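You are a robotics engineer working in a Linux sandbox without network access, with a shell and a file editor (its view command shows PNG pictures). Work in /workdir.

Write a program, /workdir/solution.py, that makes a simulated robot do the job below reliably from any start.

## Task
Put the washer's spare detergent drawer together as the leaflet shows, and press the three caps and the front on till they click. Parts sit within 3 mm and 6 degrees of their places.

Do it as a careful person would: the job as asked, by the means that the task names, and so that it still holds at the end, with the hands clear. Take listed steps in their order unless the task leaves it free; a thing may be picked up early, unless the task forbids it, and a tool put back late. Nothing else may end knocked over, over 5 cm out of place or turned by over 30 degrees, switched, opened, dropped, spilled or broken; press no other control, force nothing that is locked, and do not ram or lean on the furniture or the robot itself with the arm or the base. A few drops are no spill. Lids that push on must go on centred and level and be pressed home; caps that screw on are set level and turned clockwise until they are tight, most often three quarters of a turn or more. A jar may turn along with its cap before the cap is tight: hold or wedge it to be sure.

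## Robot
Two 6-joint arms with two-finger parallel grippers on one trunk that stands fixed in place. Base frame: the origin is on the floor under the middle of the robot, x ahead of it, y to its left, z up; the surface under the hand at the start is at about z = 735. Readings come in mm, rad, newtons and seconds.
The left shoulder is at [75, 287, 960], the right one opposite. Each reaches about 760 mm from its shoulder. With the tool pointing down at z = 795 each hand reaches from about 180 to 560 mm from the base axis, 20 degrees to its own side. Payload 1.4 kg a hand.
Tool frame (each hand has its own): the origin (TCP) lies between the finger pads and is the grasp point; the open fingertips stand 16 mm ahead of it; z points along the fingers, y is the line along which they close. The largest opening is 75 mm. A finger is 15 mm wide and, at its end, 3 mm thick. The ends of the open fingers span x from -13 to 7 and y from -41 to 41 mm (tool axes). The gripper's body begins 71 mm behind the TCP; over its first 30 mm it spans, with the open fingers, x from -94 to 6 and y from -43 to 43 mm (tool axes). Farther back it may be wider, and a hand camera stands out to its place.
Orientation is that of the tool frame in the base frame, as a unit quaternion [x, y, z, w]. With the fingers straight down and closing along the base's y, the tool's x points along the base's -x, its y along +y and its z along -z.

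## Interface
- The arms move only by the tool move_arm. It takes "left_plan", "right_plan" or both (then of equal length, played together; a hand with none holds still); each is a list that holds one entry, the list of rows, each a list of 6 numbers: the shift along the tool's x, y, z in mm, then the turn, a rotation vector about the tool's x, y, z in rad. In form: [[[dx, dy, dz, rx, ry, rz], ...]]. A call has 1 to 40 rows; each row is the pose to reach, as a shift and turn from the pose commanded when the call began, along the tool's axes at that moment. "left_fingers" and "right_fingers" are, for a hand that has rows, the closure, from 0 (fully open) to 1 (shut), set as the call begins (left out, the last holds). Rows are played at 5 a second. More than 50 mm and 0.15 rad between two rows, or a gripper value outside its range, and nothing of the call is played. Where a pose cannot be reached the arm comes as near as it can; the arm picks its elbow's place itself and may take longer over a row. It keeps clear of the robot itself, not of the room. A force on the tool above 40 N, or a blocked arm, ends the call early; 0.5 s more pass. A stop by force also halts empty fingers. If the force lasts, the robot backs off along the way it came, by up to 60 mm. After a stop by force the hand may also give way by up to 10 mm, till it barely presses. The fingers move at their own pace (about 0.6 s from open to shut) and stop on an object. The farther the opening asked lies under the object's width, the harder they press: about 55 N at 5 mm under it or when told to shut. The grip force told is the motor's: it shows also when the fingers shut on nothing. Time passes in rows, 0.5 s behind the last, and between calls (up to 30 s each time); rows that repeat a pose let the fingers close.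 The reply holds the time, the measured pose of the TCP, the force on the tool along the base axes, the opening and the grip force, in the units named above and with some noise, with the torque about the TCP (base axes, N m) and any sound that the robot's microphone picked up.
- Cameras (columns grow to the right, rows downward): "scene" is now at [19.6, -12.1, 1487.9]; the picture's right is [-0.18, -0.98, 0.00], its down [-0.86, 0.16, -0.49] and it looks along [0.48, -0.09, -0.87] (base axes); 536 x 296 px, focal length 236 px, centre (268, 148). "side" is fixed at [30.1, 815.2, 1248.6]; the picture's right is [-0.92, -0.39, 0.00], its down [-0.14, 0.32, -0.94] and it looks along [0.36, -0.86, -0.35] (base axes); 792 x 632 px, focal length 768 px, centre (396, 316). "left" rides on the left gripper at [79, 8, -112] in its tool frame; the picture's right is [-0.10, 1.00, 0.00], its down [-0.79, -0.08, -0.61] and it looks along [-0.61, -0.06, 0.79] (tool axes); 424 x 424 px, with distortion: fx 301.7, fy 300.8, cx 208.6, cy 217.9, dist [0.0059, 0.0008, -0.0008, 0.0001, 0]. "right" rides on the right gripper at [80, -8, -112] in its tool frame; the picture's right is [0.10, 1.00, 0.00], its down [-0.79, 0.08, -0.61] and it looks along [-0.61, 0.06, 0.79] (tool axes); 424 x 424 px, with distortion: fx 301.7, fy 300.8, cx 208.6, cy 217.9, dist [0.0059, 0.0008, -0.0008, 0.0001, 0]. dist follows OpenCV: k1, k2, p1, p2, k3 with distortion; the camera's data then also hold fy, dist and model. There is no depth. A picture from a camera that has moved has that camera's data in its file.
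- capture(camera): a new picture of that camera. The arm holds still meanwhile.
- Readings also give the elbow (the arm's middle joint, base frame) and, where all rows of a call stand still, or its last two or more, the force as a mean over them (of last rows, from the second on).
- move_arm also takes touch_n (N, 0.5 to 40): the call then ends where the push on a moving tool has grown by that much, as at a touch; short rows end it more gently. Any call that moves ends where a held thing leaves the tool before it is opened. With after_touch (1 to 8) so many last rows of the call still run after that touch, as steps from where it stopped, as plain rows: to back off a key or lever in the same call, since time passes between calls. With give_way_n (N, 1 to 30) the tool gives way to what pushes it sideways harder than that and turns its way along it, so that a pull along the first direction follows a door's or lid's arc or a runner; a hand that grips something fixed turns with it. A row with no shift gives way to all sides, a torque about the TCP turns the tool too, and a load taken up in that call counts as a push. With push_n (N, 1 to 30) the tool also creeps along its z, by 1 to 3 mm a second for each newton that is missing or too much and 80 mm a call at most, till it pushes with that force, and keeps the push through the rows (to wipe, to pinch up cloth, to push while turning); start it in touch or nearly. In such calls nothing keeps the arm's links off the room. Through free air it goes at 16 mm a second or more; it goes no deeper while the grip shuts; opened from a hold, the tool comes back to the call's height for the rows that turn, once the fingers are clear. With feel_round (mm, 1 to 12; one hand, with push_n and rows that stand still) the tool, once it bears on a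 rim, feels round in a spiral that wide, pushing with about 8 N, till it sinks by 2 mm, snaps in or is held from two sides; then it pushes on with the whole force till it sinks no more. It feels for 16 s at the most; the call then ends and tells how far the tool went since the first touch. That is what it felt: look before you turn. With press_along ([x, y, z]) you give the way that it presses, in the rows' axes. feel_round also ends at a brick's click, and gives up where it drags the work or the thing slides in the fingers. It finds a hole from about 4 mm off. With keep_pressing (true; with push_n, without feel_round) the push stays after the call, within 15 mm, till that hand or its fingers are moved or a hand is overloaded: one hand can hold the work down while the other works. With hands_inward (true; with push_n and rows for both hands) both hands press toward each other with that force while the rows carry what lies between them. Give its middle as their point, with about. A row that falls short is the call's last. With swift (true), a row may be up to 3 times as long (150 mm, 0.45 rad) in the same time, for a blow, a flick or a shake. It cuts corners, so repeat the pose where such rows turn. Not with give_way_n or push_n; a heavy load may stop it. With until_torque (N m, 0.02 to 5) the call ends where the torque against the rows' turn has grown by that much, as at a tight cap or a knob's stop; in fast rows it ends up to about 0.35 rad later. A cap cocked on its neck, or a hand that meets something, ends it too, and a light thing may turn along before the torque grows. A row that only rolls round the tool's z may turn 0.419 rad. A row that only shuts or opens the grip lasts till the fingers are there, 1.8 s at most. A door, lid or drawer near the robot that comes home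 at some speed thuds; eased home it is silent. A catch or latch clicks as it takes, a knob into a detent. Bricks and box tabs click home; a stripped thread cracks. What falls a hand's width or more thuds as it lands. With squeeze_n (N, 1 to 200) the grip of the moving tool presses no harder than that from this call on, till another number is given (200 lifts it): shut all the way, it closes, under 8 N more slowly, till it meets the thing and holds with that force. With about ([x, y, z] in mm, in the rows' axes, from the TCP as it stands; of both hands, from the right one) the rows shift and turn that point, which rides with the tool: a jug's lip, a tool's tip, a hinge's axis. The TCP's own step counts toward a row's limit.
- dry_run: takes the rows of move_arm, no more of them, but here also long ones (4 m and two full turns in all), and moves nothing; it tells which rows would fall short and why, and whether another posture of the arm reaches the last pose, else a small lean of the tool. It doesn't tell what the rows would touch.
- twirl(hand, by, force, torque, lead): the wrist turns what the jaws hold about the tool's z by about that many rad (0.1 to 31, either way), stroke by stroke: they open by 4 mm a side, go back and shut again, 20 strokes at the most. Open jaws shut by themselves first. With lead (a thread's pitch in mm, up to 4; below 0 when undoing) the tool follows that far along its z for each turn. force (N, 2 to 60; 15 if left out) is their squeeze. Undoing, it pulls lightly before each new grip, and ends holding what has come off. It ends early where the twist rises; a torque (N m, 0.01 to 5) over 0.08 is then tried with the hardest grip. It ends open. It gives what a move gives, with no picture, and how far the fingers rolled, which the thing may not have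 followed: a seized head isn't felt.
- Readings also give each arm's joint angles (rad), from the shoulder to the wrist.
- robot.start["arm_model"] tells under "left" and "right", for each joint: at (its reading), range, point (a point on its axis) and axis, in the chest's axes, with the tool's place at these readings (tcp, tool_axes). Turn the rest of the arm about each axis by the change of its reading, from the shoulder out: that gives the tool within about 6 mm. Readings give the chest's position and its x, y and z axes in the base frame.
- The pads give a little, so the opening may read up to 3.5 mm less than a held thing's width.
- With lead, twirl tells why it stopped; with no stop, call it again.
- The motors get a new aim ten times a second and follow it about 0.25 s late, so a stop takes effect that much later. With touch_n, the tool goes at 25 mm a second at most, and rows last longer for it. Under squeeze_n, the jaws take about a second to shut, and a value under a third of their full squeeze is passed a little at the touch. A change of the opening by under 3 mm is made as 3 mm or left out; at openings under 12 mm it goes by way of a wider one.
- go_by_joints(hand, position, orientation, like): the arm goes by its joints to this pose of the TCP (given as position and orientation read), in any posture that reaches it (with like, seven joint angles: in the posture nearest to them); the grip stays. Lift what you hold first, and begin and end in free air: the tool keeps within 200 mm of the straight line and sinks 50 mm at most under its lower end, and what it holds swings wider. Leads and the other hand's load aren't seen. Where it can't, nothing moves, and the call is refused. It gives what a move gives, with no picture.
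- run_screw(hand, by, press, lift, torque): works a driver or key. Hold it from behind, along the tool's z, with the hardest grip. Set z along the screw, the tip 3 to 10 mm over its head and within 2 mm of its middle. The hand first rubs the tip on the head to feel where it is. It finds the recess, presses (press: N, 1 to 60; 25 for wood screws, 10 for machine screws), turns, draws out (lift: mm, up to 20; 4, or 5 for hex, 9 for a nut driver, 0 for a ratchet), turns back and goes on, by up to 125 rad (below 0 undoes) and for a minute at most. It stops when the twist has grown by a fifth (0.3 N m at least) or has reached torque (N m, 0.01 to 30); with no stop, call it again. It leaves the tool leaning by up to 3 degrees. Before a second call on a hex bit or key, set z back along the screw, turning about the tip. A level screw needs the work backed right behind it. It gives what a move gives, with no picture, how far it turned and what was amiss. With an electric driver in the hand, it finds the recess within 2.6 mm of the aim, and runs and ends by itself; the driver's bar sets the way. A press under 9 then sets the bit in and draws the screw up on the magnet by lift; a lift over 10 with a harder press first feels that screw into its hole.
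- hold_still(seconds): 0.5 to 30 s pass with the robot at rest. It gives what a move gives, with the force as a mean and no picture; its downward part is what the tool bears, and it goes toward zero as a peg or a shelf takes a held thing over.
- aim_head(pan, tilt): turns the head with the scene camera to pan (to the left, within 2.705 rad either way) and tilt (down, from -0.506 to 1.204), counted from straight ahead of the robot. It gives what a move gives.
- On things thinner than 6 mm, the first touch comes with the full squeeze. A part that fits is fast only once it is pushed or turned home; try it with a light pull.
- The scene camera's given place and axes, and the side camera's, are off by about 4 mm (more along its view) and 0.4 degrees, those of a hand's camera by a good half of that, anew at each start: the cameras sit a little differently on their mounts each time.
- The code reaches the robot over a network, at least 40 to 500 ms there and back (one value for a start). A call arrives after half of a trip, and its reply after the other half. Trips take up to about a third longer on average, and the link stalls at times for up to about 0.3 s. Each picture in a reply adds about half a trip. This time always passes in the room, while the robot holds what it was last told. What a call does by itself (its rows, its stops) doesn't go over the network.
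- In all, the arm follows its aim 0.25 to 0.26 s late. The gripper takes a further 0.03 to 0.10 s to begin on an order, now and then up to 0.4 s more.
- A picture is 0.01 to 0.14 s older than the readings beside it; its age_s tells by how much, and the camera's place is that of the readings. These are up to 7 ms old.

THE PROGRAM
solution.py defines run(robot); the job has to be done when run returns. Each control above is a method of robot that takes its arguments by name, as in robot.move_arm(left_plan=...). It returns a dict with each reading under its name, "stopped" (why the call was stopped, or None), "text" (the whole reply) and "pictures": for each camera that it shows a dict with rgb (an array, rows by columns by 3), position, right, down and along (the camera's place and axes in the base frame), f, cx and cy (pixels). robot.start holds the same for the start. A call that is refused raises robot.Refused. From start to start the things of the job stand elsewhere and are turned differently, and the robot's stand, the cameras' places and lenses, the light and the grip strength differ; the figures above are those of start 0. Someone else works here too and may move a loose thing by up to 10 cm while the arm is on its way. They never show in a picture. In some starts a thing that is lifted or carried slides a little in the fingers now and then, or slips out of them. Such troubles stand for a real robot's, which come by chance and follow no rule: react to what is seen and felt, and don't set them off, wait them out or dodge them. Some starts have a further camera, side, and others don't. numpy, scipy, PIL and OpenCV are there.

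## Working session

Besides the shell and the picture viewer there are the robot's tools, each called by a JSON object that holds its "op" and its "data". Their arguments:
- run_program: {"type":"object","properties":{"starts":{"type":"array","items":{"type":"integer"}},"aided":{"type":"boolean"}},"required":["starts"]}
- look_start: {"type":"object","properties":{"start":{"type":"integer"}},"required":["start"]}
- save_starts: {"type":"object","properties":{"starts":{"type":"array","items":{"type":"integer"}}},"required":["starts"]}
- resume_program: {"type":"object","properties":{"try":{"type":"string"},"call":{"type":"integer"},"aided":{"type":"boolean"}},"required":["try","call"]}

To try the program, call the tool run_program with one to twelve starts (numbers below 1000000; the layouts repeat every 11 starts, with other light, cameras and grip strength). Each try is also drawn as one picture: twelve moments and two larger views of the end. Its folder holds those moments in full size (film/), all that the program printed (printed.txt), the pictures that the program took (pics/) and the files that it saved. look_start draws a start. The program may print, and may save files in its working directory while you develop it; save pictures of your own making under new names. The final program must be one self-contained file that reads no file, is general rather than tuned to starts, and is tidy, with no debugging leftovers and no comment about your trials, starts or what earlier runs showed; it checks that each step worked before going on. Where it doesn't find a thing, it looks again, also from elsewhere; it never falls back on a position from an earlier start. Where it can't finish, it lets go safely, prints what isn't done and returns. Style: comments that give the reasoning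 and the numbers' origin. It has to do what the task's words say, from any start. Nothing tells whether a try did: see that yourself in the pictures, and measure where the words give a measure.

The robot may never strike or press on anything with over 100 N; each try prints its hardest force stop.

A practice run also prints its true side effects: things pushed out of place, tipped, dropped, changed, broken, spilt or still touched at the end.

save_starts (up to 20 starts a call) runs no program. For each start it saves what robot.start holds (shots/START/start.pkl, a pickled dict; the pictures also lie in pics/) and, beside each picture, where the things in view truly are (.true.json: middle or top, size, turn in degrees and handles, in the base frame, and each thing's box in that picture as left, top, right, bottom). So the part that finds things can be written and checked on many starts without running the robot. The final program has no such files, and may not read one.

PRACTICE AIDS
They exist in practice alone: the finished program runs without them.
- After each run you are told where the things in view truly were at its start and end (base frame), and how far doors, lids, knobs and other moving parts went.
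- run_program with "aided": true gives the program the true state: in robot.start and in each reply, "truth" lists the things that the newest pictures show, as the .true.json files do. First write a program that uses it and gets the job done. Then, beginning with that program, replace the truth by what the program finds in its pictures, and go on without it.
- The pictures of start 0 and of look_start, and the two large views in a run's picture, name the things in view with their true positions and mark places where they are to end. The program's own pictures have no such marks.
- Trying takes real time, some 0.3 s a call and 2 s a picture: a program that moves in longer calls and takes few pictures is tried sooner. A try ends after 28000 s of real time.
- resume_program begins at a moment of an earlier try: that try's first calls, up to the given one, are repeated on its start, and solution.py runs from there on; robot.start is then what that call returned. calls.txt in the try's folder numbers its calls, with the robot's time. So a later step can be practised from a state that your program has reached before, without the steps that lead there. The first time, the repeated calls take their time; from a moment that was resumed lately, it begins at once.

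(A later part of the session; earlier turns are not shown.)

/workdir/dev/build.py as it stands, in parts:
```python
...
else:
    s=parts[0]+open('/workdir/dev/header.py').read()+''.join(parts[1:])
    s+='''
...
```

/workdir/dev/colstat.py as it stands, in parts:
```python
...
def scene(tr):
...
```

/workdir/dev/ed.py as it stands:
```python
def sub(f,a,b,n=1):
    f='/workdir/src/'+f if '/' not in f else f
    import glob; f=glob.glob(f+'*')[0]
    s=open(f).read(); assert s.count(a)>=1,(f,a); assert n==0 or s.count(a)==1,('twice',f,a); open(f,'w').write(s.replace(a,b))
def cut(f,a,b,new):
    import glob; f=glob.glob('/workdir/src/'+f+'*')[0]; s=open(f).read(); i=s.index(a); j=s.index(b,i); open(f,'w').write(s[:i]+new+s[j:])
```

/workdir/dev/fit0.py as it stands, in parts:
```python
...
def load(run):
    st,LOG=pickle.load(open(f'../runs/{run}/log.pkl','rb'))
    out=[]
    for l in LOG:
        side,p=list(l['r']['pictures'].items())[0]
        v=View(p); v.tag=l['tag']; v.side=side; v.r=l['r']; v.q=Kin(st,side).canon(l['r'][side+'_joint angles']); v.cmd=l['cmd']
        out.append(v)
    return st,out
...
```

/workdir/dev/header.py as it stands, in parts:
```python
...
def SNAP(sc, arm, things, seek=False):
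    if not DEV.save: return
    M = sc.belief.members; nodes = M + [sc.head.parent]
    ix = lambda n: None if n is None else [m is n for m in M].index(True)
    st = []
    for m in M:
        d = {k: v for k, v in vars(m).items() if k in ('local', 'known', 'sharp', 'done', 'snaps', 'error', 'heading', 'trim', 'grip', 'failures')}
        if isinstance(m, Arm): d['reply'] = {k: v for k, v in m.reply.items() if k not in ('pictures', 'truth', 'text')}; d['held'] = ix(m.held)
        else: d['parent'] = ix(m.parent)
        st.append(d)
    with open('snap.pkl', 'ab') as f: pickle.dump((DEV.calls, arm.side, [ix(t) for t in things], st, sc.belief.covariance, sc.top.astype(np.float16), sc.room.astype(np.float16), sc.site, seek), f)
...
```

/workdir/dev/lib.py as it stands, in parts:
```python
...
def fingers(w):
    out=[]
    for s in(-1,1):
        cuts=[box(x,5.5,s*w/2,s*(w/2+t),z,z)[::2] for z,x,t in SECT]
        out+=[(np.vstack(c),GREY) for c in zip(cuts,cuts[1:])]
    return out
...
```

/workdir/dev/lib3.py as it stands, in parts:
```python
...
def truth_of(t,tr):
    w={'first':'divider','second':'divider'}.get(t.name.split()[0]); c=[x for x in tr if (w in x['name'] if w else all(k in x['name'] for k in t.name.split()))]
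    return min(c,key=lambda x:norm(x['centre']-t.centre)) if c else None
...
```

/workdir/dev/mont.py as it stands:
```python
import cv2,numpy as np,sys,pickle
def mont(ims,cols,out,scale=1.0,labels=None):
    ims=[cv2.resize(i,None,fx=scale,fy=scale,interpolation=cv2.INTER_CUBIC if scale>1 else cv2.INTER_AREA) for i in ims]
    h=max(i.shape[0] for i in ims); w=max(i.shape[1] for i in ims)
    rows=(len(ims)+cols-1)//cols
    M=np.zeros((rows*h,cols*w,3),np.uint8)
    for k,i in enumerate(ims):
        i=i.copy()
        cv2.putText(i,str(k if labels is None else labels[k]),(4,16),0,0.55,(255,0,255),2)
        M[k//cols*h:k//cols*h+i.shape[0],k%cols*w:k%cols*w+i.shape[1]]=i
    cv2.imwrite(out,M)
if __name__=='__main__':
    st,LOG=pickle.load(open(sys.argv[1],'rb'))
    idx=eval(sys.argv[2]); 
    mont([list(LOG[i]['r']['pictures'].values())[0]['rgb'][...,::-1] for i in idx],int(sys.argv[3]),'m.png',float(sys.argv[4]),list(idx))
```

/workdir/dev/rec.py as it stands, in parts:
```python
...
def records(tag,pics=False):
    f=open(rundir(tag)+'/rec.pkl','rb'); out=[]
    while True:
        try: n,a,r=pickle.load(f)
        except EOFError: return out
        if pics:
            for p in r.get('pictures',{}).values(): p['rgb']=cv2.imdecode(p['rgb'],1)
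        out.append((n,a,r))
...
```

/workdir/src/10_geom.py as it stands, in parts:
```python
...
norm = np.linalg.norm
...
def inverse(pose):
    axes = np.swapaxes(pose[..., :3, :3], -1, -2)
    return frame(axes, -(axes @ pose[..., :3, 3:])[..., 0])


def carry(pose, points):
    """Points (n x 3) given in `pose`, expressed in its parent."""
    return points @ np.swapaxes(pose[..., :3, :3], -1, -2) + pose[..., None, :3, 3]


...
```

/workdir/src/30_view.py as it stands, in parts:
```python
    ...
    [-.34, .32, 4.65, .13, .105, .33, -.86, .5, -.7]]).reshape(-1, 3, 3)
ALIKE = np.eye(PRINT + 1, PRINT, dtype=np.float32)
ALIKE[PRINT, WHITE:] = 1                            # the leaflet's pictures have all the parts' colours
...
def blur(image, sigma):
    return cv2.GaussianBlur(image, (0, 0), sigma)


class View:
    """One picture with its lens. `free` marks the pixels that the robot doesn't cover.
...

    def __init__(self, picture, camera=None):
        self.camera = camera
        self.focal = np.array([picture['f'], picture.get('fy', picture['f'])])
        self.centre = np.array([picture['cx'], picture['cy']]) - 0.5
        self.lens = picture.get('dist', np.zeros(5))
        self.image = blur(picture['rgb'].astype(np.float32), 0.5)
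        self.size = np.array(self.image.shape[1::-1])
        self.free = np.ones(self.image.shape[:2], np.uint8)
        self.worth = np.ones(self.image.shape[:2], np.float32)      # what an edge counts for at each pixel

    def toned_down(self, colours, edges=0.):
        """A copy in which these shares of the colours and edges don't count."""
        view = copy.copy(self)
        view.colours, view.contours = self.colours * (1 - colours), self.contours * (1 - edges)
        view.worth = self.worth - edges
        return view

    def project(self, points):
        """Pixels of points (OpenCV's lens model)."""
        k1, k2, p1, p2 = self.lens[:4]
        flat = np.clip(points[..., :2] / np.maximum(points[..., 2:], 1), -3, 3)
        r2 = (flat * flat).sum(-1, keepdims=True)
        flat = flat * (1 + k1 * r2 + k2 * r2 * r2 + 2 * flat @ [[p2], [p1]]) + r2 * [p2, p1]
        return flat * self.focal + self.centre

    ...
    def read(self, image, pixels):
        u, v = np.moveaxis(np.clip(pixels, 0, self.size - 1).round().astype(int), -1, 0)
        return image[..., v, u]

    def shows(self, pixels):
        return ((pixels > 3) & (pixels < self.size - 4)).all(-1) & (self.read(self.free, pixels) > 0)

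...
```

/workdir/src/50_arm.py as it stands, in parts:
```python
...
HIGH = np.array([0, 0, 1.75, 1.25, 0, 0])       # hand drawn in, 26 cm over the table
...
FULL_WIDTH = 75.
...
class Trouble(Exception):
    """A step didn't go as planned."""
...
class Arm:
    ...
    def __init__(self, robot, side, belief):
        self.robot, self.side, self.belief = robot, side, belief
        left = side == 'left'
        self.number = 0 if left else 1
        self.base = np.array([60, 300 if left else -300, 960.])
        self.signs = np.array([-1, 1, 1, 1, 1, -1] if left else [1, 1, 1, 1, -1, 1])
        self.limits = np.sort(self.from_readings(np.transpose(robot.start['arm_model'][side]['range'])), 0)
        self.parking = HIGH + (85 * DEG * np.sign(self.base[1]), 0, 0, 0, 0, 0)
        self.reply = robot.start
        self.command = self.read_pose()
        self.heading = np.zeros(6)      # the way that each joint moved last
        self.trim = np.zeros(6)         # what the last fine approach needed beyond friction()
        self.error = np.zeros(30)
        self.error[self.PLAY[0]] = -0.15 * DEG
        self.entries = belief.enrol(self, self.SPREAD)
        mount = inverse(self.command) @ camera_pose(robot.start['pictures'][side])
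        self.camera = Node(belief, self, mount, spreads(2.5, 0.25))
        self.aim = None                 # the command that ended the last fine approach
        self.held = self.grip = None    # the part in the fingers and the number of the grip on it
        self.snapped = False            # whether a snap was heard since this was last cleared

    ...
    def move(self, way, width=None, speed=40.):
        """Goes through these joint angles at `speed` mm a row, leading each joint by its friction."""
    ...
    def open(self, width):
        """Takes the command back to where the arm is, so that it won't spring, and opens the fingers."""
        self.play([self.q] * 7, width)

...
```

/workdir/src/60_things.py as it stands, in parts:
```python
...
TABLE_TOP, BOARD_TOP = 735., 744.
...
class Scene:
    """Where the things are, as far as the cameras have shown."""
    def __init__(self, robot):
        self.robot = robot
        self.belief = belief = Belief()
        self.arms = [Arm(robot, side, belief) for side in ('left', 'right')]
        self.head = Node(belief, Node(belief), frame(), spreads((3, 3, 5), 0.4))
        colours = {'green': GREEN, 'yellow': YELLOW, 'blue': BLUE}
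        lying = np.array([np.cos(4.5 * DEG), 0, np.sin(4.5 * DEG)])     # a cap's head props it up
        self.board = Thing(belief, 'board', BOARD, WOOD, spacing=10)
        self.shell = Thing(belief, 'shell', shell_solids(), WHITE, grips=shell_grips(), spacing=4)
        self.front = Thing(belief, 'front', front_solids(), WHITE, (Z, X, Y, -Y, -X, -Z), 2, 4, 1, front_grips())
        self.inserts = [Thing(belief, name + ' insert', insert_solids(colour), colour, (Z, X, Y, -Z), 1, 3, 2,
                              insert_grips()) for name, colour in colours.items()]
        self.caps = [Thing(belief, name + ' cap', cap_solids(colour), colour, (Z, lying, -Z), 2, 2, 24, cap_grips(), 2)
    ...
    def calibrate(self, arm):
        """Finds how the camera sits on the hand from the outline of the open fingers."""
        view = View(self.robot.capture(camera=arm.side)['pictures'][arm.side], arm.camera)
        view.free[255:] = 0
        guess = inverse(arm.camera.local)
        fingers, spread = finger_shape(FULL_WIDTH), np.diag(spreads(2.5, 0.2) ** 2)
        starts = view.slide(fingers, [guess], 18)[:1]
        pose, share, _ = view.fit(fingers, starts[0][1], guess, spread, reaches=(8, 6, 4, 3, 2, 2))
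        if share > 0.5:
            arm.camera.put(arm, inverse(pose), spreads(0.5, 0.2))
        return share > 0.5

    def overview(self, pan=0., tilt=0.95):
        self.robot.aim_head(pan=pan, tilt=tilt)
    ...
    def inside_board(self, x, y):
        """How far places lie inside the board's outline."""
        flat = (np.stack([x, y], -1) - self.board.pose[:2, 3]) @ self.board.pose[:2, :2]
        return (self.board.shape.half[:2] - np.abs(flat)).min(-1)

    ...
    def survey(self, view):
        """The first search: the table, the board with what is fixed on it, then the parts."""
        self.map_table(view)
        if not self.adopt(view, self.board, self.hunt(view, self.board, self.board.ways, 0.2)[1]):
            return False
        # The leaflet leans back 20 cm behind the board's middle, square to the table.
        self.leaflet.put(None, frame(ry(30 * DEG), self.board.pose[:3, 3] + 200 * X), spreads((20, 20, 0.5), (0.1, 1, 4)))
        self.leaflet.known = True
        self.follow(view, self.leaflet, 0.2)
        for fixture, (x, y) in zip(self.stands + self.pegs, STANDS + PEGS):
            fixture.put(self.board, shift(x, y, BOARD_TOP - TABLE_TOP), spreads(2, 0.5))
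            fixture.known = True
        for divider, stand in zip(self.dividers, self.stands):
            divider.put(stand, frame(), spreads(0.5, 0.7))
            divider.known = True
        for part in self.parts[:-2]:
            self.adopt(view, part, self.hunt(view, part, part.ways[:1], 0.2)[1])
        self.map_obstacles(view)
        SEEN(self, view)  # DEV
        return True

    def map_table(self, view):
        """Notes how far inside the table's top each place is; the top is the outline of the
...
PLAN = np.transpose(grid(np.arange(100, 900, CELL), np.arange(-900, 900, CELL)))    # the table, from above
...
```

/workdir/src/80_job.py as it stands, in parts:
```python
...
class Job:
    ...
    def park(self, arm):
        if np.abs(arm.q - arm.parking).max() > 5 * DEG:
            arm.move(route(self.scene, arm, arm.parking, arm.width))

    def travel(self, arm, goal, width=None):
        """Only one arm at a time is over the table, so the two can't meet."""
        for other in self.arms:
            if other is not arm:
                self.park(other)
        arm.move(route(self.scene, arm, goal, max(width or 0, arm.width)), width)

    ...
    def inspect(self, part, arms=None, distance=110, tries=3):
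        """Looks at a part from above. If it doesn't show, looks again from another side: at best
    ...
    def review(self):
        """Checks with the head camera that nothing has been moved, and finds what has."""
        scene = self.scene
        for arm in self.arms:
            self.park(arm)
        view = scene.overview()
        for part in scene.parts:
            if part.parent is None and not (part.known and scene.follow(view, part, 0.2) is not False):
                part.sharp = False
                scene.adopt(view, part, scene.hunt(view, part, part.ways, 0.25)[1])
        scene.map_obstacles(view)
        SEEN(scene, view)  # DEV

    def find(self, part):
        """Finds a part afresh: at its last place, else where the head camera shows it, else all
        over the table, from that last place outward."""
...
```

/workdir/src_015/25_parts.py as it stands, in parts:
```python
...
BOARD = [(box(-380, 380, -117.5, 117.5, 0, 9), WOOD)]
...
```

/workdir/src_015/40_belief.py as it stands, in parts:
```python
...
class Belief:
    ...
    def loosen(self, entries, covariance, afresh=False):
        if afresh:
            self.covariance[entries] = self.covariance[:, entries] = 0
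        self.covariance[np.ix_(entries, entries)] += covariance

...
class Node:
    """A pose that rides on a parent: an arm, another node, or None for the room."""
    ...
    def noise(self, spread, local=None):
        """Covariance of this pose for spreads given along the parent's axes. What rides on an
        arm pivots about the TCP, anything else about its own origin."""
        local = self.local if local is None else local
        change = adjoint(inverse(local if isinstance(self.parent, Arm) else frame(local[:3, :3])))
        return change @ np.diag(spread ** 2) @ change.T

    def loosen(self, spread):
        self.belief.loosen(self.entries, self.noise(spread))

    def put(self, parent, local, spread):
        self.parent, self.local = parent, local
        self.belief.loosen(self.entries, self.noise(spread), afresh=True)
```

```bash
cd /workdir/dev && export OMP_NUM_THREADS=1 && timeout 500 python3 t28.py; cat t_head.py; cat smoke.py | head -60
```

```text
15:11 left [-0.07 -0.15  5.36] 1369 | 12 [-0.06 -0.15  5.3 ] [0.01 0.02 0.1 ]
15:11 right [-0.08 -0.14  5.24] 1632 | 11 [-0.07 -0.14  5.34] [0.   0.01 0.07]
15:11 scene [-0.09 -0.12  5.17] 4779 | 1 [0. 0. 0.] [0. 0. 0.]
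15:14 left [-0.07 -0.17  5.32] 828 | 35 [-0.06 -0.18  5.19] [0.04 0.07 0.09]
15:14 right [-0.06 -0.17  5.26] 481 | 19 [-0.06 -0.17  5.17] [0.01 0.01 0.13]
15:14 scene [-0.04 -0.18  5.25] 4779 | 1 [0. 0. 0.] [0. 0. 0.]
15:18 left [-0.08 -0.13  5.29] 1629 | 51 [-0.08 -0.12  5.26] [0.02 0.05 0.13]
15:18 right [-0.07 -0.13  5.29] 890 | 49 [-0.07 -0.12  5.29] [0.01 0.02 0.1 ]
15:18 scene [-0.11 -0.1   5.33] 4779 | 1 [0. 0. 0.] [0. 0. 0.]
16:22 left [-0.06 -0.13  5.25] 802 | 13 [-0.03 -0.17  5.2 ] [0.04 0.02 0.09]
16:22 right [-0.04 -0.18  5.16] 515 | 10 [-0.04 -0.18  5.12] [0.05 0.05 0.07]
16:22 scene [-0.08 -0.16  5.18] 4779 | 1 [0. 0. 0.] [0. 0. 0.]
16:29 left [-0.1  -0.07  5.16] 1609 | 41 [-0.09 -0.1   5.01] [0.02 0.01 0.09]
16:29 right [-0.06 -0.12  5.26] 899 | 8 [-0.05 -0.11  5.18] [0.03 0.02 0.05]
16:29 scene [-0.07 -0.09  5.38] 4779 | 1 [0. 0. 0.] [0. 0. 0.]
training
left 30 [  -0.061   -0.147    5.26  1162.433  161.762  173.142  146.805] [0.018 0.027 0.082] [ -0.099  -0.195   5.067 133.   ] [-0.024 -0.074  5.48 ]
right 30 [ -0.047  -0.159   5.281 819.    168.41  177.289 148.509] [0.023 0.029 0.08 ] [ -0.089  -0.204   5.11  294.   ] [ 0.014 -0.08   5.455]
scene 30 [  -0.056   -0.15     5.25  4778.933  161.467  171.996  145.634] [0.025 0.028 0.124] [  -0.115   -0.191    4.787 4778.   ] [ 0.009 -0.094  5.422]
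from lib2 import *
ims=[]
for s in STARTS[int(sys.argv[1])::2]:
    t0=time.time(); r=Fake(s); sc=Scene(r); t1=time.time(); r.i=int(sys.argv[2]); v=sc.overview(); out=[]
    sc.map_table(v); sc.hunt(v,sc.board,sc.board.rests)
    for st,d,(u,w) in zip(sc.stands,sc.dividers,STANDS):
        st.put(sc.board,shift(u,w,9),spreads(2,0.5)); d.put(st,frame(),spreads(.3,.5)); st.known=d.known=True
    for t in sc.parts:
        if not t.known: sc.hunt(v,t,t.rests[:1 if 'insert' in t.name else 2])
    for t in [sc.board]+sc.parts:
        x=truth_of(t,r.tr)
        if not t.known: out.append(t.name+' LOST'); continue
        up=np.degrees(np.arccos(t.pose[2,2])); yaw=np.degrees(np.arctan2(-t.pose[0,1],t.pose[1,1]))
        out.append('%s %.2f'%(''.join(w[0] for w in t.name.split()),getattr(t,'score',0))+(' d%.0f t%.0f'%(norm(t.centre-x['centre']),up-x['tilt'])+(' y%.0f'%((yaw-x['yaw']+90)%180-90) if 'cap' not in t.name else '') if x else ''))
    print(s,'%.1f %.1f'%(t1-t0,time.time()-t1),' | '.join(out),flush=True)
    sc.map_obstacles(v); ims.append(paint(sc,v,3)[220:620,330:1330]); ims[-1][:160,:360]=np.minimum(sc.room[::-1,::-1,None]*4,255)
mont(ims,2,'../m%s.png'%sys.argv[1],1)
# control-flow smoke test: a kinematic robot whose cameras replay recorded pictures
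import sys,os; sys.path.insert(0,'/workdir/dev')
from rec import records
os.makedirs('/tmp/smoke',exist_ok=True); os.chdir('/tmp/smoke'); os.system('rm -f *')
R=records('13:0',True); g={}; exec(compile(open('/workdir/solution.py').read(),'solution.py','exec'),g); globals().update(g)
class Robot:
    class Refused(Exception): pass
    def __init__(s):
        s.start=R[0][2]; s.r={k:v for k,v in s.start.items() if k!='pictures'}; s.r.update(stopped=None,text=''); s.arms={a.side:a for a in Scene(s).arms}; s.n=0
        s.pics={c:[r['pictures'][c] for n,a,r in R if n=='capture' and a['camera']==c] for c in('left','right','scene')}
    def move_arm(s,**k):
        side='left' if 'left_plan' in k else 'right'; a=s.arms[side]; a.command=T=a.command@to_pose(k[side+'_plan'][0][-1])
        s.r=dict(s.r); s.r[side+'_position']=T[:3,3]; s.r[side+'_orientation']=Rotation.from_matrix(T[:3,:3]).as_quat()
        s.r[side+'_joint angles']=np.insert(a.backward(T)*a.signs+(0,0,0,0,np.pi/2,0),2,0); s.r['clock']+=1
        if side+'_fingers' in k: s.r[side+'_width']=75*(1-k[side+'_fingers'])
        return s.r
    def go_by_joints(s,**k): return s.r
    def aim_head(s,**k): return s.r
    def capture(s,camera):
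        s.n+=1
        if s.n>int(sys.argv[1]): raise SystemExit
        p=s.pics[camera]; return dict(pictures={camera:p.pop(0) if len(p)>1 and camera!='scene' else p[0]})
g['run'](Robot())
```

```bash
cd /workdir/dev && export OMP_NUM_THREADS=1 && cat > p1.py <<'EOF'
from ed import *
sub('30','''    def __init__(self, picture, camera=None):
        self.camera = camera
''','''    def __init__(self, picture, camera):
        self.camera = camera
''')
sub('30','''blur(picture['rgb'].astype(np.float32), 0.5)
''','''blur(picture['rgb'] * camera.gains, 0.5)
''')
sub('30','''    def toned_down(self''','''    def balance(self, places):
        """Sets the camera's gains so that the table gets the colour that the palette goes by. Of
        these places on it, the 30 % that look least red are taken to be bare. Tells if enough show."""
        points = carry(inverse(self.camera.pose), np.insert(places, 2, TABLE_TOP, axis=1))
        pixels = self.project(points[points[:, 2] > 0])
        colours = self.read(blur(self.image, 2).transpose(2, 0, 1), pixels[self.shows(pixels)]).T + 1
        if len(colours) > 100:
            redness = colours[:, 0] / colours[:, 1]
            gains = TABLE_COLOUR / np.median(colours[redness <= np.percentile(redness, 30)], axis=0)
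            self.camera.gains, self.image = self.camera.gains * gains, self.image * gains
        return len(colours) > 100

    def toned_down(self''')
sub('30','''ALIKE = np.eye(''','''TABLE_COLOUR = np.float32([164, 174, 147])          # the mean in those pictures
ALIKE = np.eye(''')
sub('40','''        self.belief.loosen(self.entries, self.noise(spread), afresh=True)
''','''        self.belief.loosen(self.entries, self.noise(spread), afresh=True)


class Camera(Node):
    gains = np.ones(3, np.float32)      # for red, green and blue; they undo its colour cast
''')
sub('50','self.camera = Node(belief, self, mount','self.camera = Camera(belief, self, mount')
sub('60','self.head = Node(belief, Node','self.head = Camera(belief, Node')
sub('60','''        """Finds how the camera sits on the hand from the outline of the open fingers."""
        view = View(self.robot.capture(camera=arm.side)['pictures'][arm.side], arm.camera)
        view.free[255:] = 0
''','''        """Finds the camera's colour cast from the table, and how it sits on the hand from the
        outline of the open fingers."""
        view = View(self.robot.capture(camera=arm.side)['pictures'][arm.side], arm.camera)
        view.free[200:] = 0
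        balanced = view.balance(PLAN[(np.minimum(self.top, self.room).ravel() > 30) & (self.inside_board(*PLAN.T) < -30)])
        view.free[:255] = 1
''')
sub('60','''        return share > 0.5

    def overview''','''        return share > 0.5 and balanced

    def overview''')
sub('60','''        self.map_table(view)
        if not self.adopt''','''        view.balance(PLAN[(np.abs(PLAN - (425, 0)) < (225, 450)).all(1)])
        self.map_table(view)
        if not self.adopt''')
sub('80','''        for arm in self.arms:
            for q in HIGH + (arm.q[0], 0, 0, 0, 0, 0), arm.parking:
                arm.move([q], FULL_WIDTH)
                if scene.calibrate(arm):
                    break
            self.park(arm)
        if not any(scene.survey(scene.overview(pan)) for pan in (0, 0.25, -0.25)):
            raise Trouble('the board with the parts is not to be seen')
        # The shell is large and full of edges, so a look at it tells much of each arm's errors.
        for arm in self.arms:
            self.inspect(scene.shell, [arm], 150, 2)
''','''        for arm in self.arms:
            arm.move([HIGH + (arm.q[0], 0, 0, 0, 0, 0), arm.parking], FULL_WIDTH)
        if not any(scene.survey(scene.overview(pan)) for pan in (0, 0.25, -0.25)):
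            raise Trouble('the board with the parts is not to be seen')
        for arm in self.arms:
            for share in 0, 0.3, -0.3, 1:
                self.travel(arm, HIGH + share * (arm.parking - HIGH))
                if scene.calibrate(arm):
                    break
            # The shell is large and full of edges, so a look at it tells much of the arm's errors.
            self.inspect(scene.shell, [arm], 150, 2)
''')
sub('/workdir/dev/header.py',"'trim', 'grip', 'failures')","'trim', 'grip', 'failures', 'gains')")
EOF
python3 p1.py && cat > t29.py <<'EOF'
from lib3 import *
import json
class Shot:
    def __init__(s,n): s.start=pickle.load(open('/workdir/shots/%d/start.pkl'%n,'rb'))
    def aim_head(s,**k): pass
    def capture(s,camera): return s.start
def lg(c): l=np.log(c); return np.array([l[0]-l[1],l[2]-l[1],l[1]])
for n in range(1000+int(sys.argv[1]),1060,2):
    r=Shot(n); sc=Scene(r); t0=time.time(); v=sc.overview(); ok=sc.survey(v); g=sc.head.gains.copy()
    tr=json.load(open('/workdir/shots/%d/pics/000_scene.true.json'%n)); tr=tr if isinstance(tr,list) else tr.get('things')
    out=[]
    if ok:
        for t in [sc.board]+sc.parts:
            x=truth_of(t,tr); w=''.join(k[0] for k in t.name.split())
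            d=norm(t.centre-np.array(x.get('centre',x.get('middle')))) if x and t.known else None
            if x and (d is None or d>15): out.append(w+(' LOST' if d is None else ' %.0f'%d))
        bare=PLAN[(np.minimum(sc.top,sc.room).ravel()>30)&(sc.inside_board(*PLAN.T)<-30)]
        v.balance(bare); g2=lg(sc.head.gains/g)
        cal=[sc.calibrate(a) for a in sc.arms]
        print(n,n%11,lg(g),'re',g2,len(bare),cal,[lg(a.camera.gains) for a in sc.arms],out,flush=True)
    else: print(n,'NO BOARD',lg(g))
EOF
head -c 900 ../shots/1000/pics/000_scene.true.json; echo; (timeout 550 python3 t29.py 0 > o0.txt 2>&1 & timeout 550 python3 t29.py 1 > o1.txt 2>&1; wait); cat o0.txt o1.txt | sed 's/array//g'
```

```text
{"time_s": 0.0, "things": [{"name": "detergent drawer shell", "centre": [588.0, 40.0, 762.0], "size": [240.0, 125.0, 36.0], "yaw": 3.0, "tilt": 0, "foot_top_z": [744.0, 780.0], "box": [225, 105, 262, 161]}, {"name": "divider", "centre": [470.0, -214.0, 772.0], "size": [3.0, 57.0, 56.0], "yaw": -93.0, "tilt": 0, "foot_top_z": [744.0, 800.0], "box": [310, 142, 314, 159]}, {"name": "divider", "centre": [466.0, -274.0, 772.0], "size": [3.0, 57.0, 56.0], "yaw": -93.0, "tilt": 0, "foot_top_z": [744.0, 800.0], "box": [325, 142, 331, 158]}, {"name": "green insert", "centre": [511.0, 259.0, 767.0], "size": [70.0, 56.0, 46.0], "yaw": 2.0, "tilt": 0, "foot_top_z": [744.0, 790.0], "box": [174, 140, 194, 163]}, {"name": "yellow insert", "centre": [552.0, 431.0, 767.0], "size": [70.0, 56.0, 46.0], "yaw": 178.0, "tilt": 0, "foot_top_z": [744.0, 790.0], "box": [127, 135, 152, 157]}, {"name": "blue inser
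1000 10 [ 0.    0.01 -0.  ] re [ 0.   -0.01 -0.  ] 13629 [True, True] [([-0.01,  0.02,  0.02], dtype=float32), ([-0.  ,  0.04, -0.  ], dtype=float32)] []
1002 1 [ 0.06 -0.01  0.09] re [ 0.   -0.    0.01] 12315 [True, True] [([ 0.05,  0.  , -0.01], dtype=float32), ([0.05, 0.04, 0.11], dtype=float32)] ['bi 21', 'yc LOST']
1004 3 [-0.02  0.03  0.08] re [ 0.   -0.    0.01] 11817 [True, True] [([ 0.01, -0.  , -0.03], dtype=float32), ([0.  , 0.01, 0.  ], dtype=float32)] ['gc 422', 'yc LOST']
1006 5 [-0.04 -0.03 -0.13] re [0.01 0.05 0.09] 9411 [True, True] [([-0.  , -0.01,  0.08], dtype=float32), ([ 0.05, -0.1 , -0.27], dtype=float32)] ['gi 15', 'bi LOST', 'bc LOST']
1008 7 [ 0.01 -0.01 -0.09] re [-0.    0.02  0.1 ] 11395 [True, True] [([-0.03,  0.06,  0.08], dtype=float32), ([-0.01, -0.  , -0.11], dtype=float32)] ['gi LOST', 'bi 22', 'bc LOST']
1010 9 [0.01 0.01 0.07] re [-0. -0.  0.] 11053 [True, True] [([0.01, 0.  , 0.22], dtype=float32), ([-0.  ,  0.04,  0.09], dtype=float32)] ['bc LOST']
1012 0 [ 0.01 -0.03 -0.02] re [ 0.    0.   -0.01] 10207 [True, True] [([-0.06,  0.06,  0.07], dtype=float32), ([-0.05,  0.05, -0.14], dtype=float32)] []
1014 2 [ 0.01  0.02 -0.02] re [0.   0.   0.01] 8677 [True, True] [([0.02, 0.09, 0.16], dtype=float32), ([0.02, 0.02, 0.17], dtype=float32)] ['bi 21', 'bc LOST']
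1016 4 [-0.01  0.04  0.15] re [ 0.   -0.01  0.01] 6537 [True, True] [([0.02, 0.01, 0.05], dtype=float32), ([0.02, 0.03, 0.07], dtype=float32)] ['bi 31', 'bc 424']
1018 6 [-0.01  0.03  0.12] re [0.01 0.   0.06] 13883 [True, True] [([-0.01,  0.05,  0.23], dtype=float32), ([ 0.02,  0.01, -0.04], dtype=float32)] ['s 17', 'gi 25', 'yi 15', 'f 16', 'gc 16', 'bc 16', 'sd 15']
1020 8 [ 0.01  0.04 -0.08] re [0.01 0.02 0.07] 13859 [True, True] [([-0.  ,  0.04, -0.18], dtype=float32), ([ 0.  ,  0.03, -0.11], dtype=float32)] ['bi 16']
1022 10 [ 0.   -0.04 -0.27] re [-0. -0. -0.] 13420 [True, True] [([-0.02, -0.01,  0.08], dtype=float32), ([-0.01, -0.  , -0.07], dtype=float32)] []
1024 1 [-0.04  0.05  0.21] re [0.   0.   0.02] 14313 [True, True] [([ 0.05, -0.01, -0.  ], dtype=float32), ([ 0.01,  0.03, -0.06], dtype=float32)] ['bi 17']
1026 3 [-0.01  0.01  0.08] re [ 0.   -0.01 -0.02] 13227 [True, True] [([ 0.  , -0.  , -0.11], dtype=float32), ([ 0.01, -0.01,  0.02], dtype=float32)] ['gc 15']
1028 5 [-0.02  0.01 -0.19] re [-0.    0.02  0.04] 11860 [True, True] [([-0.03, -0.01, -0.05], dtype=float32), ([ 0.07, -0.08, -0.21], dtype=float32)] []
1030 7 [ 0.01 -0.    0.08] re [-0. -0. -0.] 10988 [True, True] [([-0.02,  0.02,  0.07], dtype=float32), ([-0.05,  0.02,  0.06], dtype=float32)] ['bi LOST', 'bc LOST']
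1032 9 [ 0.04 -0.06  0.03] re [-0. -0.  0.] 11068 [True, True] [([ 0.11, -0.1 ,  0.43], dtype=float32), ([ 0.04, -0.05,  0.05], dtype=float32)] ['bc 253']
1034 0 [ 0.02 -0.    0.12] re [ 0.    0.   -0.01] 13053 [True, True] [([ 0.03, -0.01, -0.01], dtype=float32), ([-0.02,  0.04, -0.06], dtype=float32)] ['yc LOST']
1036 2 [ 0.   -0.01 -0.15] re [0.02 0.03 0.06] 9163 [True, True] [([0.  , 0.03, 0.01], dtype=float32), ([-0. , -0. , -0.1], dtype=float32)] ['bi 15', 'bc LOST']
1038 4 [ 0.05  0.01 -0.02] re [ 0.   -0.    0.01] 8595 [True, True] [([ 0.02,  0.05, -0.  ], dtype=float32), ([0.02, 0.02, 0.03], dtype=float32)] ['bi 18', 'bc 30']
1040 6 [0.   0.   0.17] re [0.01 0.   0.02] 11216 [True, True] [([ 0.05, -0.04,  0.06], dtype=float32), ([ 0.01,  0.  , -0.01], dtype=float32)] ['gi 19', 'f 33']
1042 8 [0.02 0.   0.02] re [0.   0.   0.02] 10881 [True, True] [([ 0.03,  0.01, -0.01], dtype=float32), ([-0.01,  0.  , -0.08], dtype=float32)] ['bc LOST']
1044 10 [ 0.02  0.01 -0.07] re [-0.    0.   -0.01] 11363 [True, True] [([-0.  , -0.03, -0.09], dtype=float32), ([ 0.02,  0.02, -0.08], dtype=float32)] ['yi 25', 'bi LOST', 'gc 15', 'bc 151']
1046 1 [0.03 0.   0.05] re [ 0.   -0.    0.01] 14828 [True, True] [([ 0.02, -0.01, -0.17], dtype=float32), ([ 0.03,  0.01, -0.06], dtype=float32)] ['bi 21', 'yc 16']
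1048 3 [ 0.05 -0.06  0.02] re [ 0. -0. -0.] 11534 [True, True] [([ 0.03, -0.06, -0.08], dtype=float32), ([-0.  , -0.02,  0.03], dtype=float32)] ['bi 15', 'yc LOST']
1050 5 [-0.05  0.03  0.  ] re [ 0.01 -0.    0.06] 11522 [True, True] [([0.01, 0.03, 0.04], dtype=float32), ([ 0.  , -0.07, -0.16], dtype=float32)] []
1052 7 [-0.   -0.01 -0.02] re [0.   0.01 0.06] 12462 [True, True] [([ 0.02, -0.03, -0.03], dtype=float32), ([ 0.03, -0.05,  0.17], dtype=float32)] ['bi 16']
1054 9 [ 0.01 -0.    0.06] re [0. 0. 0.] 11523 [True, True] [([ 0.03, -0.02,  0.19], dtype=float32), ([-0.03,  0.01,  0.  ], dtype=float32)] ['bc LOST']
1056 0 [-0.   -0.03  0.19] re [ 0.   -0.    0.01] 14238 [True, True] [([ 0.03, -0.04,  0.04], dtype=float32), ([ 0.01, -0.04,  0.06], dtype=float32)] ['bi 16']
1058 2 [-0.01 -0.02 -0.02] re [0.01 0.01 0.03] 9346 [True, True] [([-0.1 ,  0.06,  0.06], dtype=float32), ([-0.05,  0.  , -0.05], dtype=float32)] ['gi LOST', 'bi 17', 'bc LOST']
1001 0 [-0.06  0.03  0.1 ] re [ 0.   -0.   -0.02] 13940 [True, True] [([-0.02,  0.02,  0.01], dtype=float32), ([0.01, 0.01, 0.05], dtype=float32)] ['bi 19']
1003 2 [ 0.01 -0.02  0.02] re [0.   0.   0.01] 9360 [True, True] [([0.03, 0.01, 0.16], dtype=float32), ([-0.01,  0.03,  0.03], dtype=float32)] ['gi LOST', 'bi 16', 'bc LOST']
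1005 4 [ 0.04 -0.   -0.  ] re [ 0.    0.   -0.01] 11216 [True, True] [([ 0.02,  0.02, -0.09], dtype=float32), ([ 0. ,  0. , -0.1], dtype=float32)] ['bc LOST']
1007 6 [0.04 0.01 0.06] re [ 0.01 -0.01 -0.  ] 7786 [True, True] [([ 0.03, -0.03,  0.14], dtype=float32), ([ 0.01,  0.02, -0.02], dtype=float32)] ['gi LOST', 'bc LOST']
1009 8 [ 0.06 -0.04 -0.01] re [ 0. -0.  0.] 11040 [True, True] [([ 0.01, -0.02, -0.  ], dtype=float32), ([ 0.05, -0.03,  0.02], dtype=float32)] ['bi 18', 'bc 185']
1011 10 [-0.    0.02 -0.04] re [0.01 0.01 0.02] 10890 [True, True] [([-0.05,  0.03, -0.15], dtype=float32), ([-0.01,  0.04, -0.13], dtype=float32)] ['gi 16', 'yi 17', 'bc LOST']
1013 1 [-0.1   0.05 -0.06] re [ 0.01 -0.    0.02] 14366 [True, True] [([ 0.03, -0.03, -0.15], dtype=float32), ([-0.04,  0.02, -0.14], dtype=float32)] ['bi 19']
1015 3 [ 0.03 -0.01  0.17] re [ 0.   -0.   -0.01] 13941 [True, True] [([-0.01,  0.01,  0.06], dtype=float32), ([ 0.02, -0.01, -0.02], dtype=float32)] ['gi 16', 'bi 17']
1017 5 [ 0.02 -0.05 -0.13] re [0.01 0.03 0.07] 9579 [True, True] [([-0.01,  0.01, -0.02], dtype=float32), ([-0.01, -0.05, -0.34], dtype=float32)] ['gi 19', 'bc LOST']
1019 7 [ 0.01  0.02 -0.1 ] re [-0.   -0.   -0.01] 10642 [True, True] [([-0.01,  0.04,  0.05], dtype=float32), ([ 0.04, -0.02, -0.03], dtype=float32)] ['bi LOST', 'bc LOST']
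1021 9 [-0.   -0.01 -0.06] re [-0.   -0.    0.01] 10841 [True, True] [([ 0.07, -0.07,  0.16], dtype=float32), ([ 0.05, -0.03, -0.  ], dtype=float32)] ['bc 256']
1023 0 [0.   0.   0.07] re [ 0.01 -0.   -0.01] 15114 [True, True] [([ 0.  ,  0.01, -0.05], dtype=float32), ([ 0.02,  0.  , -0.08], dtype=float32)] []
1025 2 [ 0.01 -0.01 -0.03] re [ 0.  0. -0.] 9959 [True, True] [([-0.01, -0.02,  0.11], dtype=float32), ([ 0.04, -0.02, -0.05], dtype=float32)] ['bc LOST']
1027 4 [-0.03  0.02  0.14] re [ 0. -0. -0.] 7120 [True, True] [([-0.05,  0.04,  0.14], dtype=float32), ([-0.02,  0.05,  0.04], dtype=float32)] ['b 16', 'yi 18', 'bi 33', 'gc 22', 'yc LOST', 'bc 15', 'fd 16', 'sd 16']
1029 6 [ 0.04  0.01 -0.01] re [ 0. -0.  0.] 10115 [True, True] [([ 0.02, -0.01,  0.08], dtype=float32), ([ 0.02,  0.03, -0.1 ], dtype=float32)] ['s 15', 'gi LOST', 'yi 17']
1031 8 [-0.02  0.07 -0.03] re [0.01 0.   0.04] 11423 [True, True] [([0.  , 0.04, 0.07], dtype=float32), ([ 0.03,  0.02, -0.05], dtype=float32)] ['bi 16', 'bc LOST']
1033 10 [ 0.02  0.   -0.04] re [ 0. -0.  0.] 11847 [True, True] [([ 0.01, -0.  , -0.01], dtype=float32), ([-0.02,  0.04, -0.11], dtype=float32)] ['yi 30']
1035 1 [-0.02  0.01  0.2 ] re [ 0. -0.  0.] 14308 [True, True] [([ 0.01, -0.02, -0.02], dtype=float32), ([-0.  ,  0.  ,  0.05], dtype=float32)] ['bi 22']
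1037 3 [-0.    0.01  0.06] re [ 0.   -0.01 -0.01] 14317 [True, True] [([-0.03,  0.01,  0.03], dtype=float32), ([-0.01,  0.  , -0.04], dtype=float32)] []
1039 5 [-0.04  0.02 -0.07] re [0.01 0.03 0.08] 12057 [True, True] [([ 0.04,  0.02, -0.06], dtype=float32), ([ 0.01, -0.06, -0.11], dtype=float32)] ['gi 17']
1041 7 [-0.03  0.04  0.15] re [ 0. -0. -0.] 10959 [True, True] [([0.04, 0.02, 0.12], dtype=float32), ([ 0.  ,  0.02, -0.  ], dtype=float32)] ['bi LOST']
1043 9 [-0.    0.02  0.  ] re [-0.   -0.    0.03] 11400 [True, True] [([ 0.03, -0.05,  0.12], dtype=float32), ([0.01, 0.  , 0.02], dtype=float32)] ['bc 250']
1045 0 [-0.02  0.02  0.15] re [ 0. -0. -0.] 7005 [True, True] [([ 0.05, -0.02, -0.17], dtype=float32), ([0.02, 0.  , 0.31], dtype=float32)] ['gi 17', 'bi 15', 'yc LOST']
1047 2 [-0.03  0.02 -0.09] re [0.01 0.01 0.08] 10934 [True, True] [([-0.01,  0.03, -0.06], dtype=float32), ([ 0.01, -0.04, -0.11], dtype=float32)] ['bi 27', 'bc 31']
1049 4 [-0.03  0.03  0.04] re [0. 0. 0.] 10923 [True, True] [([0.03, 0.01, 0.  ], dtype=float32), ([-0.03,  0.02, -0.12], dtype=float32)] ['bi 16', 'bc LOST']
1051 6 [-0.01  0.   -0.16] re [-0.    0.02  0.02] 14115 [True, True] [([ 0.01, -0.06, -0.05], dtype=float32), ([-0.01,  0.05, -0.09], dtype=float32)] ['gi 17']
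1053 8 [-0.02  0.01  0.01] re [0.   0.01 0.01] 12339 [True, True] [([-0.05,  0.03,  0.05], dtype=float32), ([-0.01, -0.  , -0.05], dtype=float32)] ['bi 18']
1055 10 [0.03 0.   0.05] re [ 0. -0.  0.] 14022 [True, True] [([ 0.03,  0.  , -0.05], dtype=float32), ([0.  , 0.03, 0.05], dtype=float32)] []
1057 1 [ 0.02 -0.   -0.03] re [0.   0.   0.01] 13011 [True, True] [([ 0.05, -0.01, -0.21], dtype=float32), ([-0.15,  0.13, -0.03], dtype=float32)] ['bi 20']
1059 3 [-0.   -0.02  0.08] re [ 0.   -0.    0.01] 9029 [True, True] [([-0.03, -0.01, -0.04], dtype=float32), ([-0.02, -0.02, -0.07], dtype=float32)] ['gi 18', 'bi 20', 'yc LOST']
```

```bash
cd /workdir && grep -c balance src/30_view.py src/60_things.py && for d in runs/01[56]_*; do echo -n "$d: "; head -40 $d/log.txt | grep hunt | head -9 | awk '{printf "%s%s ", substr($4,1,1) substr($5,1,1), ($NF=="False"?"-LOST":"")}'; echo; done
```

```text
src/30_view.py:1
src/60_things.py:3
runs/015_start11: b0 s0 gi yi bi f0 gc yc bc 
runs/015_start12: b0 s0 gi yi bi f0 gc yc bc 
runs/015_start13: b0 s0 gi yi bi f0 gc yc bc 
runs/015_start14: b0 s0 gi yi bi f0 gc yc bc 
runs/015_start15: b0 s0 gi yi bi f0 gc yc bc 
runs/015_start16: b0 s0 gi yi bi f0 gc yc bc 
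runs/015_start17: b0 s0 gi yi bi f0 gc yc bc 
runs/015_start18: b0 s0 gi yi bi f0 gc yc bc 
runs/015_start19: b0 s0 gi yi bi f0 gc yc bc 
runs/015_start20: b0 s0 gi yi bi f0 gc yc bc 
runs/015_start21: b0 s0 gi yi bi f0 gc yc bc 
runs/016_start22: b0 s0 gi yi bi f0 gc yc bc 
runs/016_start23: b0 s0 gi yi bi f0 gc yc bc 
runs/016_start24: b0 s0 gi yi bi f0 gc yc bc 
runs/016_start25: b0 s0 gi yi bi f0 gc yc bc 
runs/016_start26: b0-LOST b0-LOST b0-LOST 
runs/016_start27: b0 s0 gi yi bi f0 gc yc bc 
runs/016_start28: b0 s0 gi yi bi f0 gc yc bc 
runs/016_start29: b0 s0 gi yi bi f0 gc yc bc 
```

```bash
cd /workdir && python3 - <<'EOF'
import cv2,numpy as np
ims=[cv2.imread('shots/%d/pics/000_scene.png'%n) for n in (1006,1008,1019,1058)]
h=min(i.shape[0] for i in ims); w=min(i.shape[1] for i in ims)
ims=[cv2.resize(i,(800,440)) for i in ims]
cv2.imwrite('m.png',np.vstack([np.hstack(ims[:2]),np.hstack(ims[2:])]))
EOF
```

```text
(no output)
```

View /workdir/m.png

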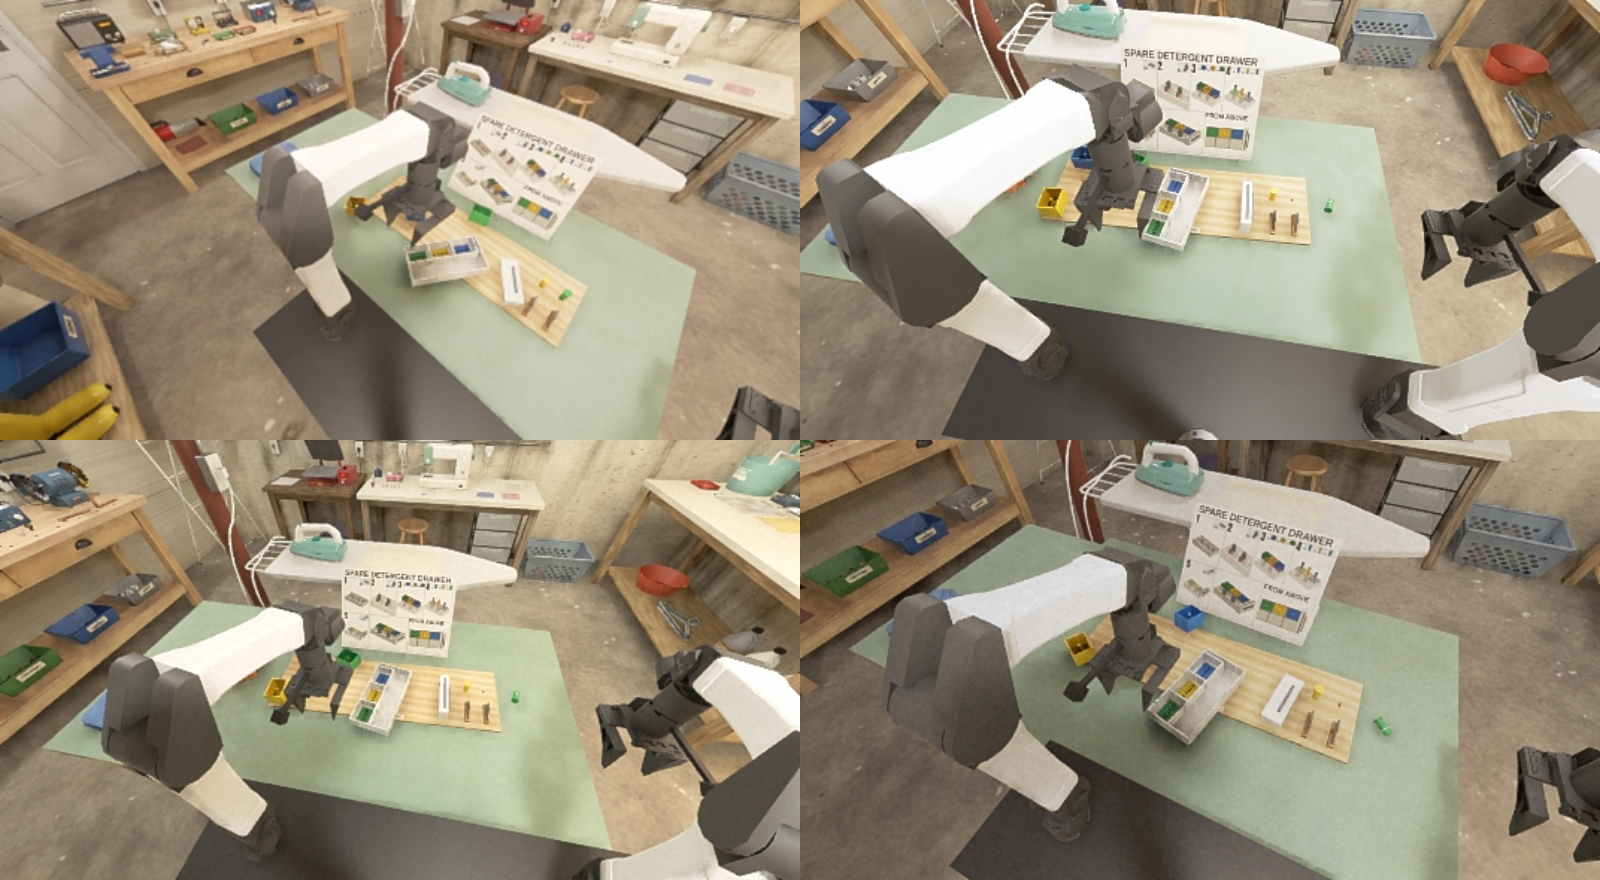

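```bash
cd /workdir/dev && export OMP_NUM_THREADS=1 && cat > t30.py <<'EOF'
from lib3 import *
class Rec:
    def __init__(s,tag):
        s.R=records(tag)[:12]; s.start=s.dec(0); s.i=[i for i,(n,a,r) in enumerate(s.R) if n=='capture' and a['camera']=='scene'][0]
    def dec(s,i):
        r=dict(s.R[i][2]); r['pictures']={k:{**p,'rgb':cv2.imdecode(p['rgb'],1)} for k,p in r.get('pictures',{}).items()}; return r
    def aim_head(s,**k): pass
    def capture(s,camera): return s.dec(s.i)
tags=['15:%d'%i for i in range(11,22)]+['16:%d'%i for i in range(22,30)]
for tag in tags[int(sys.argv[1])::2]:
    r=Rec(tag); sc=Scene(r); v=sc.overview(); ok=sc.survey(v); tr=r.R[r.i][2]['truth']; out=[]
    for t in [sc.board]+sc.parts:
        x=truth_of(t,tr); w=''.join(k[0] for k in t.name.split())
        out.append(w+(' LOST' if not t.known else ' %.0f'%norm(t.centre-x['centre']) if x else ' ?'))
    print(tag,sc.head.gains,out,flush=True)
EOF
(timeout 550 python3 t30.py 0 > o0.txt 2>&1 & timeout 550 python3 t30.py 1 > o1.txt 2>&1; wait); cat o0.txt o1.txt | tr -d "'"
```

```text
15:11 [1.15 1.1  1.07] [b ?, s 5, gi 6, yi 6, bi 19, f 6, gc 7, yc 8, bc 9, fd 6, sd 7]
15:13 [1.01 1.01 1.01] [b ?, s 4, gi 5, yi 6, bi 17, f 4, gc 5, yc 6, bc 7, fd 5, sd 5]
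15:15 [0.93 0.94 0.95] [b ?, s 2, gi 3, yi 9, bi 12, f 2, gc 1, yc 2, bc 4, fd 2, sd 2]
15:17 [1.1  1.09 1.07] [b ?, s 10, gi 19, yi 10, bi 7, f 10, gc 12, yc 9, bc 11, fd 11, sd 11]
15:19 [1.15 1.12 1.16] [b ?, s 10, gi 6, yi 8, bi 17, f 7, gc 10, yc 10, bc 9, fd 9, sd 9]
15:21 [1.03 0.98 0.96] [b ?, s 10, gi 9, yi 12, bi 14, f 9, gc 11, yc 12, bc 9, fd 7, sd 7]
16:23 [1.09 1.1  1.13] [b ?, s 6, gi 4, yi 5, bi 16, f 4, gc 5, yc 5, bc 5, fd 5, sd 5]
16:25 [0.88 0.91 0.91] [b ?, s 6, gi 15, yi 5, bi 17, f 4, gc 6, yc 9, bc 6, fd 5, sd 4]
16:27 [0.84 0.84 0.81] [b ?, s 4, gi 14, yi 9, bi 4, f 5, gc 6, yc 8, bc 4, fd 5, sd 5]
16:29 [0.89 0.88 0.82] [b ?, s 7, gi 10, yi 7, bi 10, f 8, gc 9, yc 13, bc 9, fd 8, sd 8]
15:12 [1.   1.01 1.01] [b ?, s 7, gi 7, yi 6, bi 21, f 10, gc 15, yc 20, bc 6, fd 9, sd 10]
15:14 [1.   1.01 1.05] [b ?, s 8, gi 19, yi 6, bi 18, f 11, gc 24, yc 14, bc 8, fd 8, sd 9]
15:16 [0.94 0.92 0.88] [b ?, s 2, gi 12, yi 6, bi 2, f 3, gc 2, yc 2, bc 1, fd 3, sd 3]
15:18 [0.99 0.93 0.88] [b ?, s 8, gi 11, yi 9, bi 12, f 7, gc 8, yc 11, bc 9, fd 9, sd 9]
15:20 [0.94 0.94 0.95] [b ?, s 4, gi 6, yi 5, bi 6, f 4, gc 5, yc 4, bc 5, fd 3, sd 3]
16:22 [1.13 1.09 1.11] [b ?, s 7, gi 7, yi 5, bi 18, f 8, gc 11, yc 9, bc 9, fd 7, sd 8]
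16:24 [0.89 0.88 0.83] [b ?, s 5, gi 6, yi 5, bi 19, f 7, gc 9, yc 12, bc 8, fd 8, sd 9]
16:26 [1.61 1.72 1.81] [b ?, s 6, gi 6, yi 13, bi 16, f 4, gc 10, yc 6, bc 7, fd 4, sd 3]
16:28 [1.22 1.2  1.26] [b ?, s 7, gi 19, yi 11, bi 7, f 5, gc 8, yc 7, bc 10, fd 5, sd 5]
```

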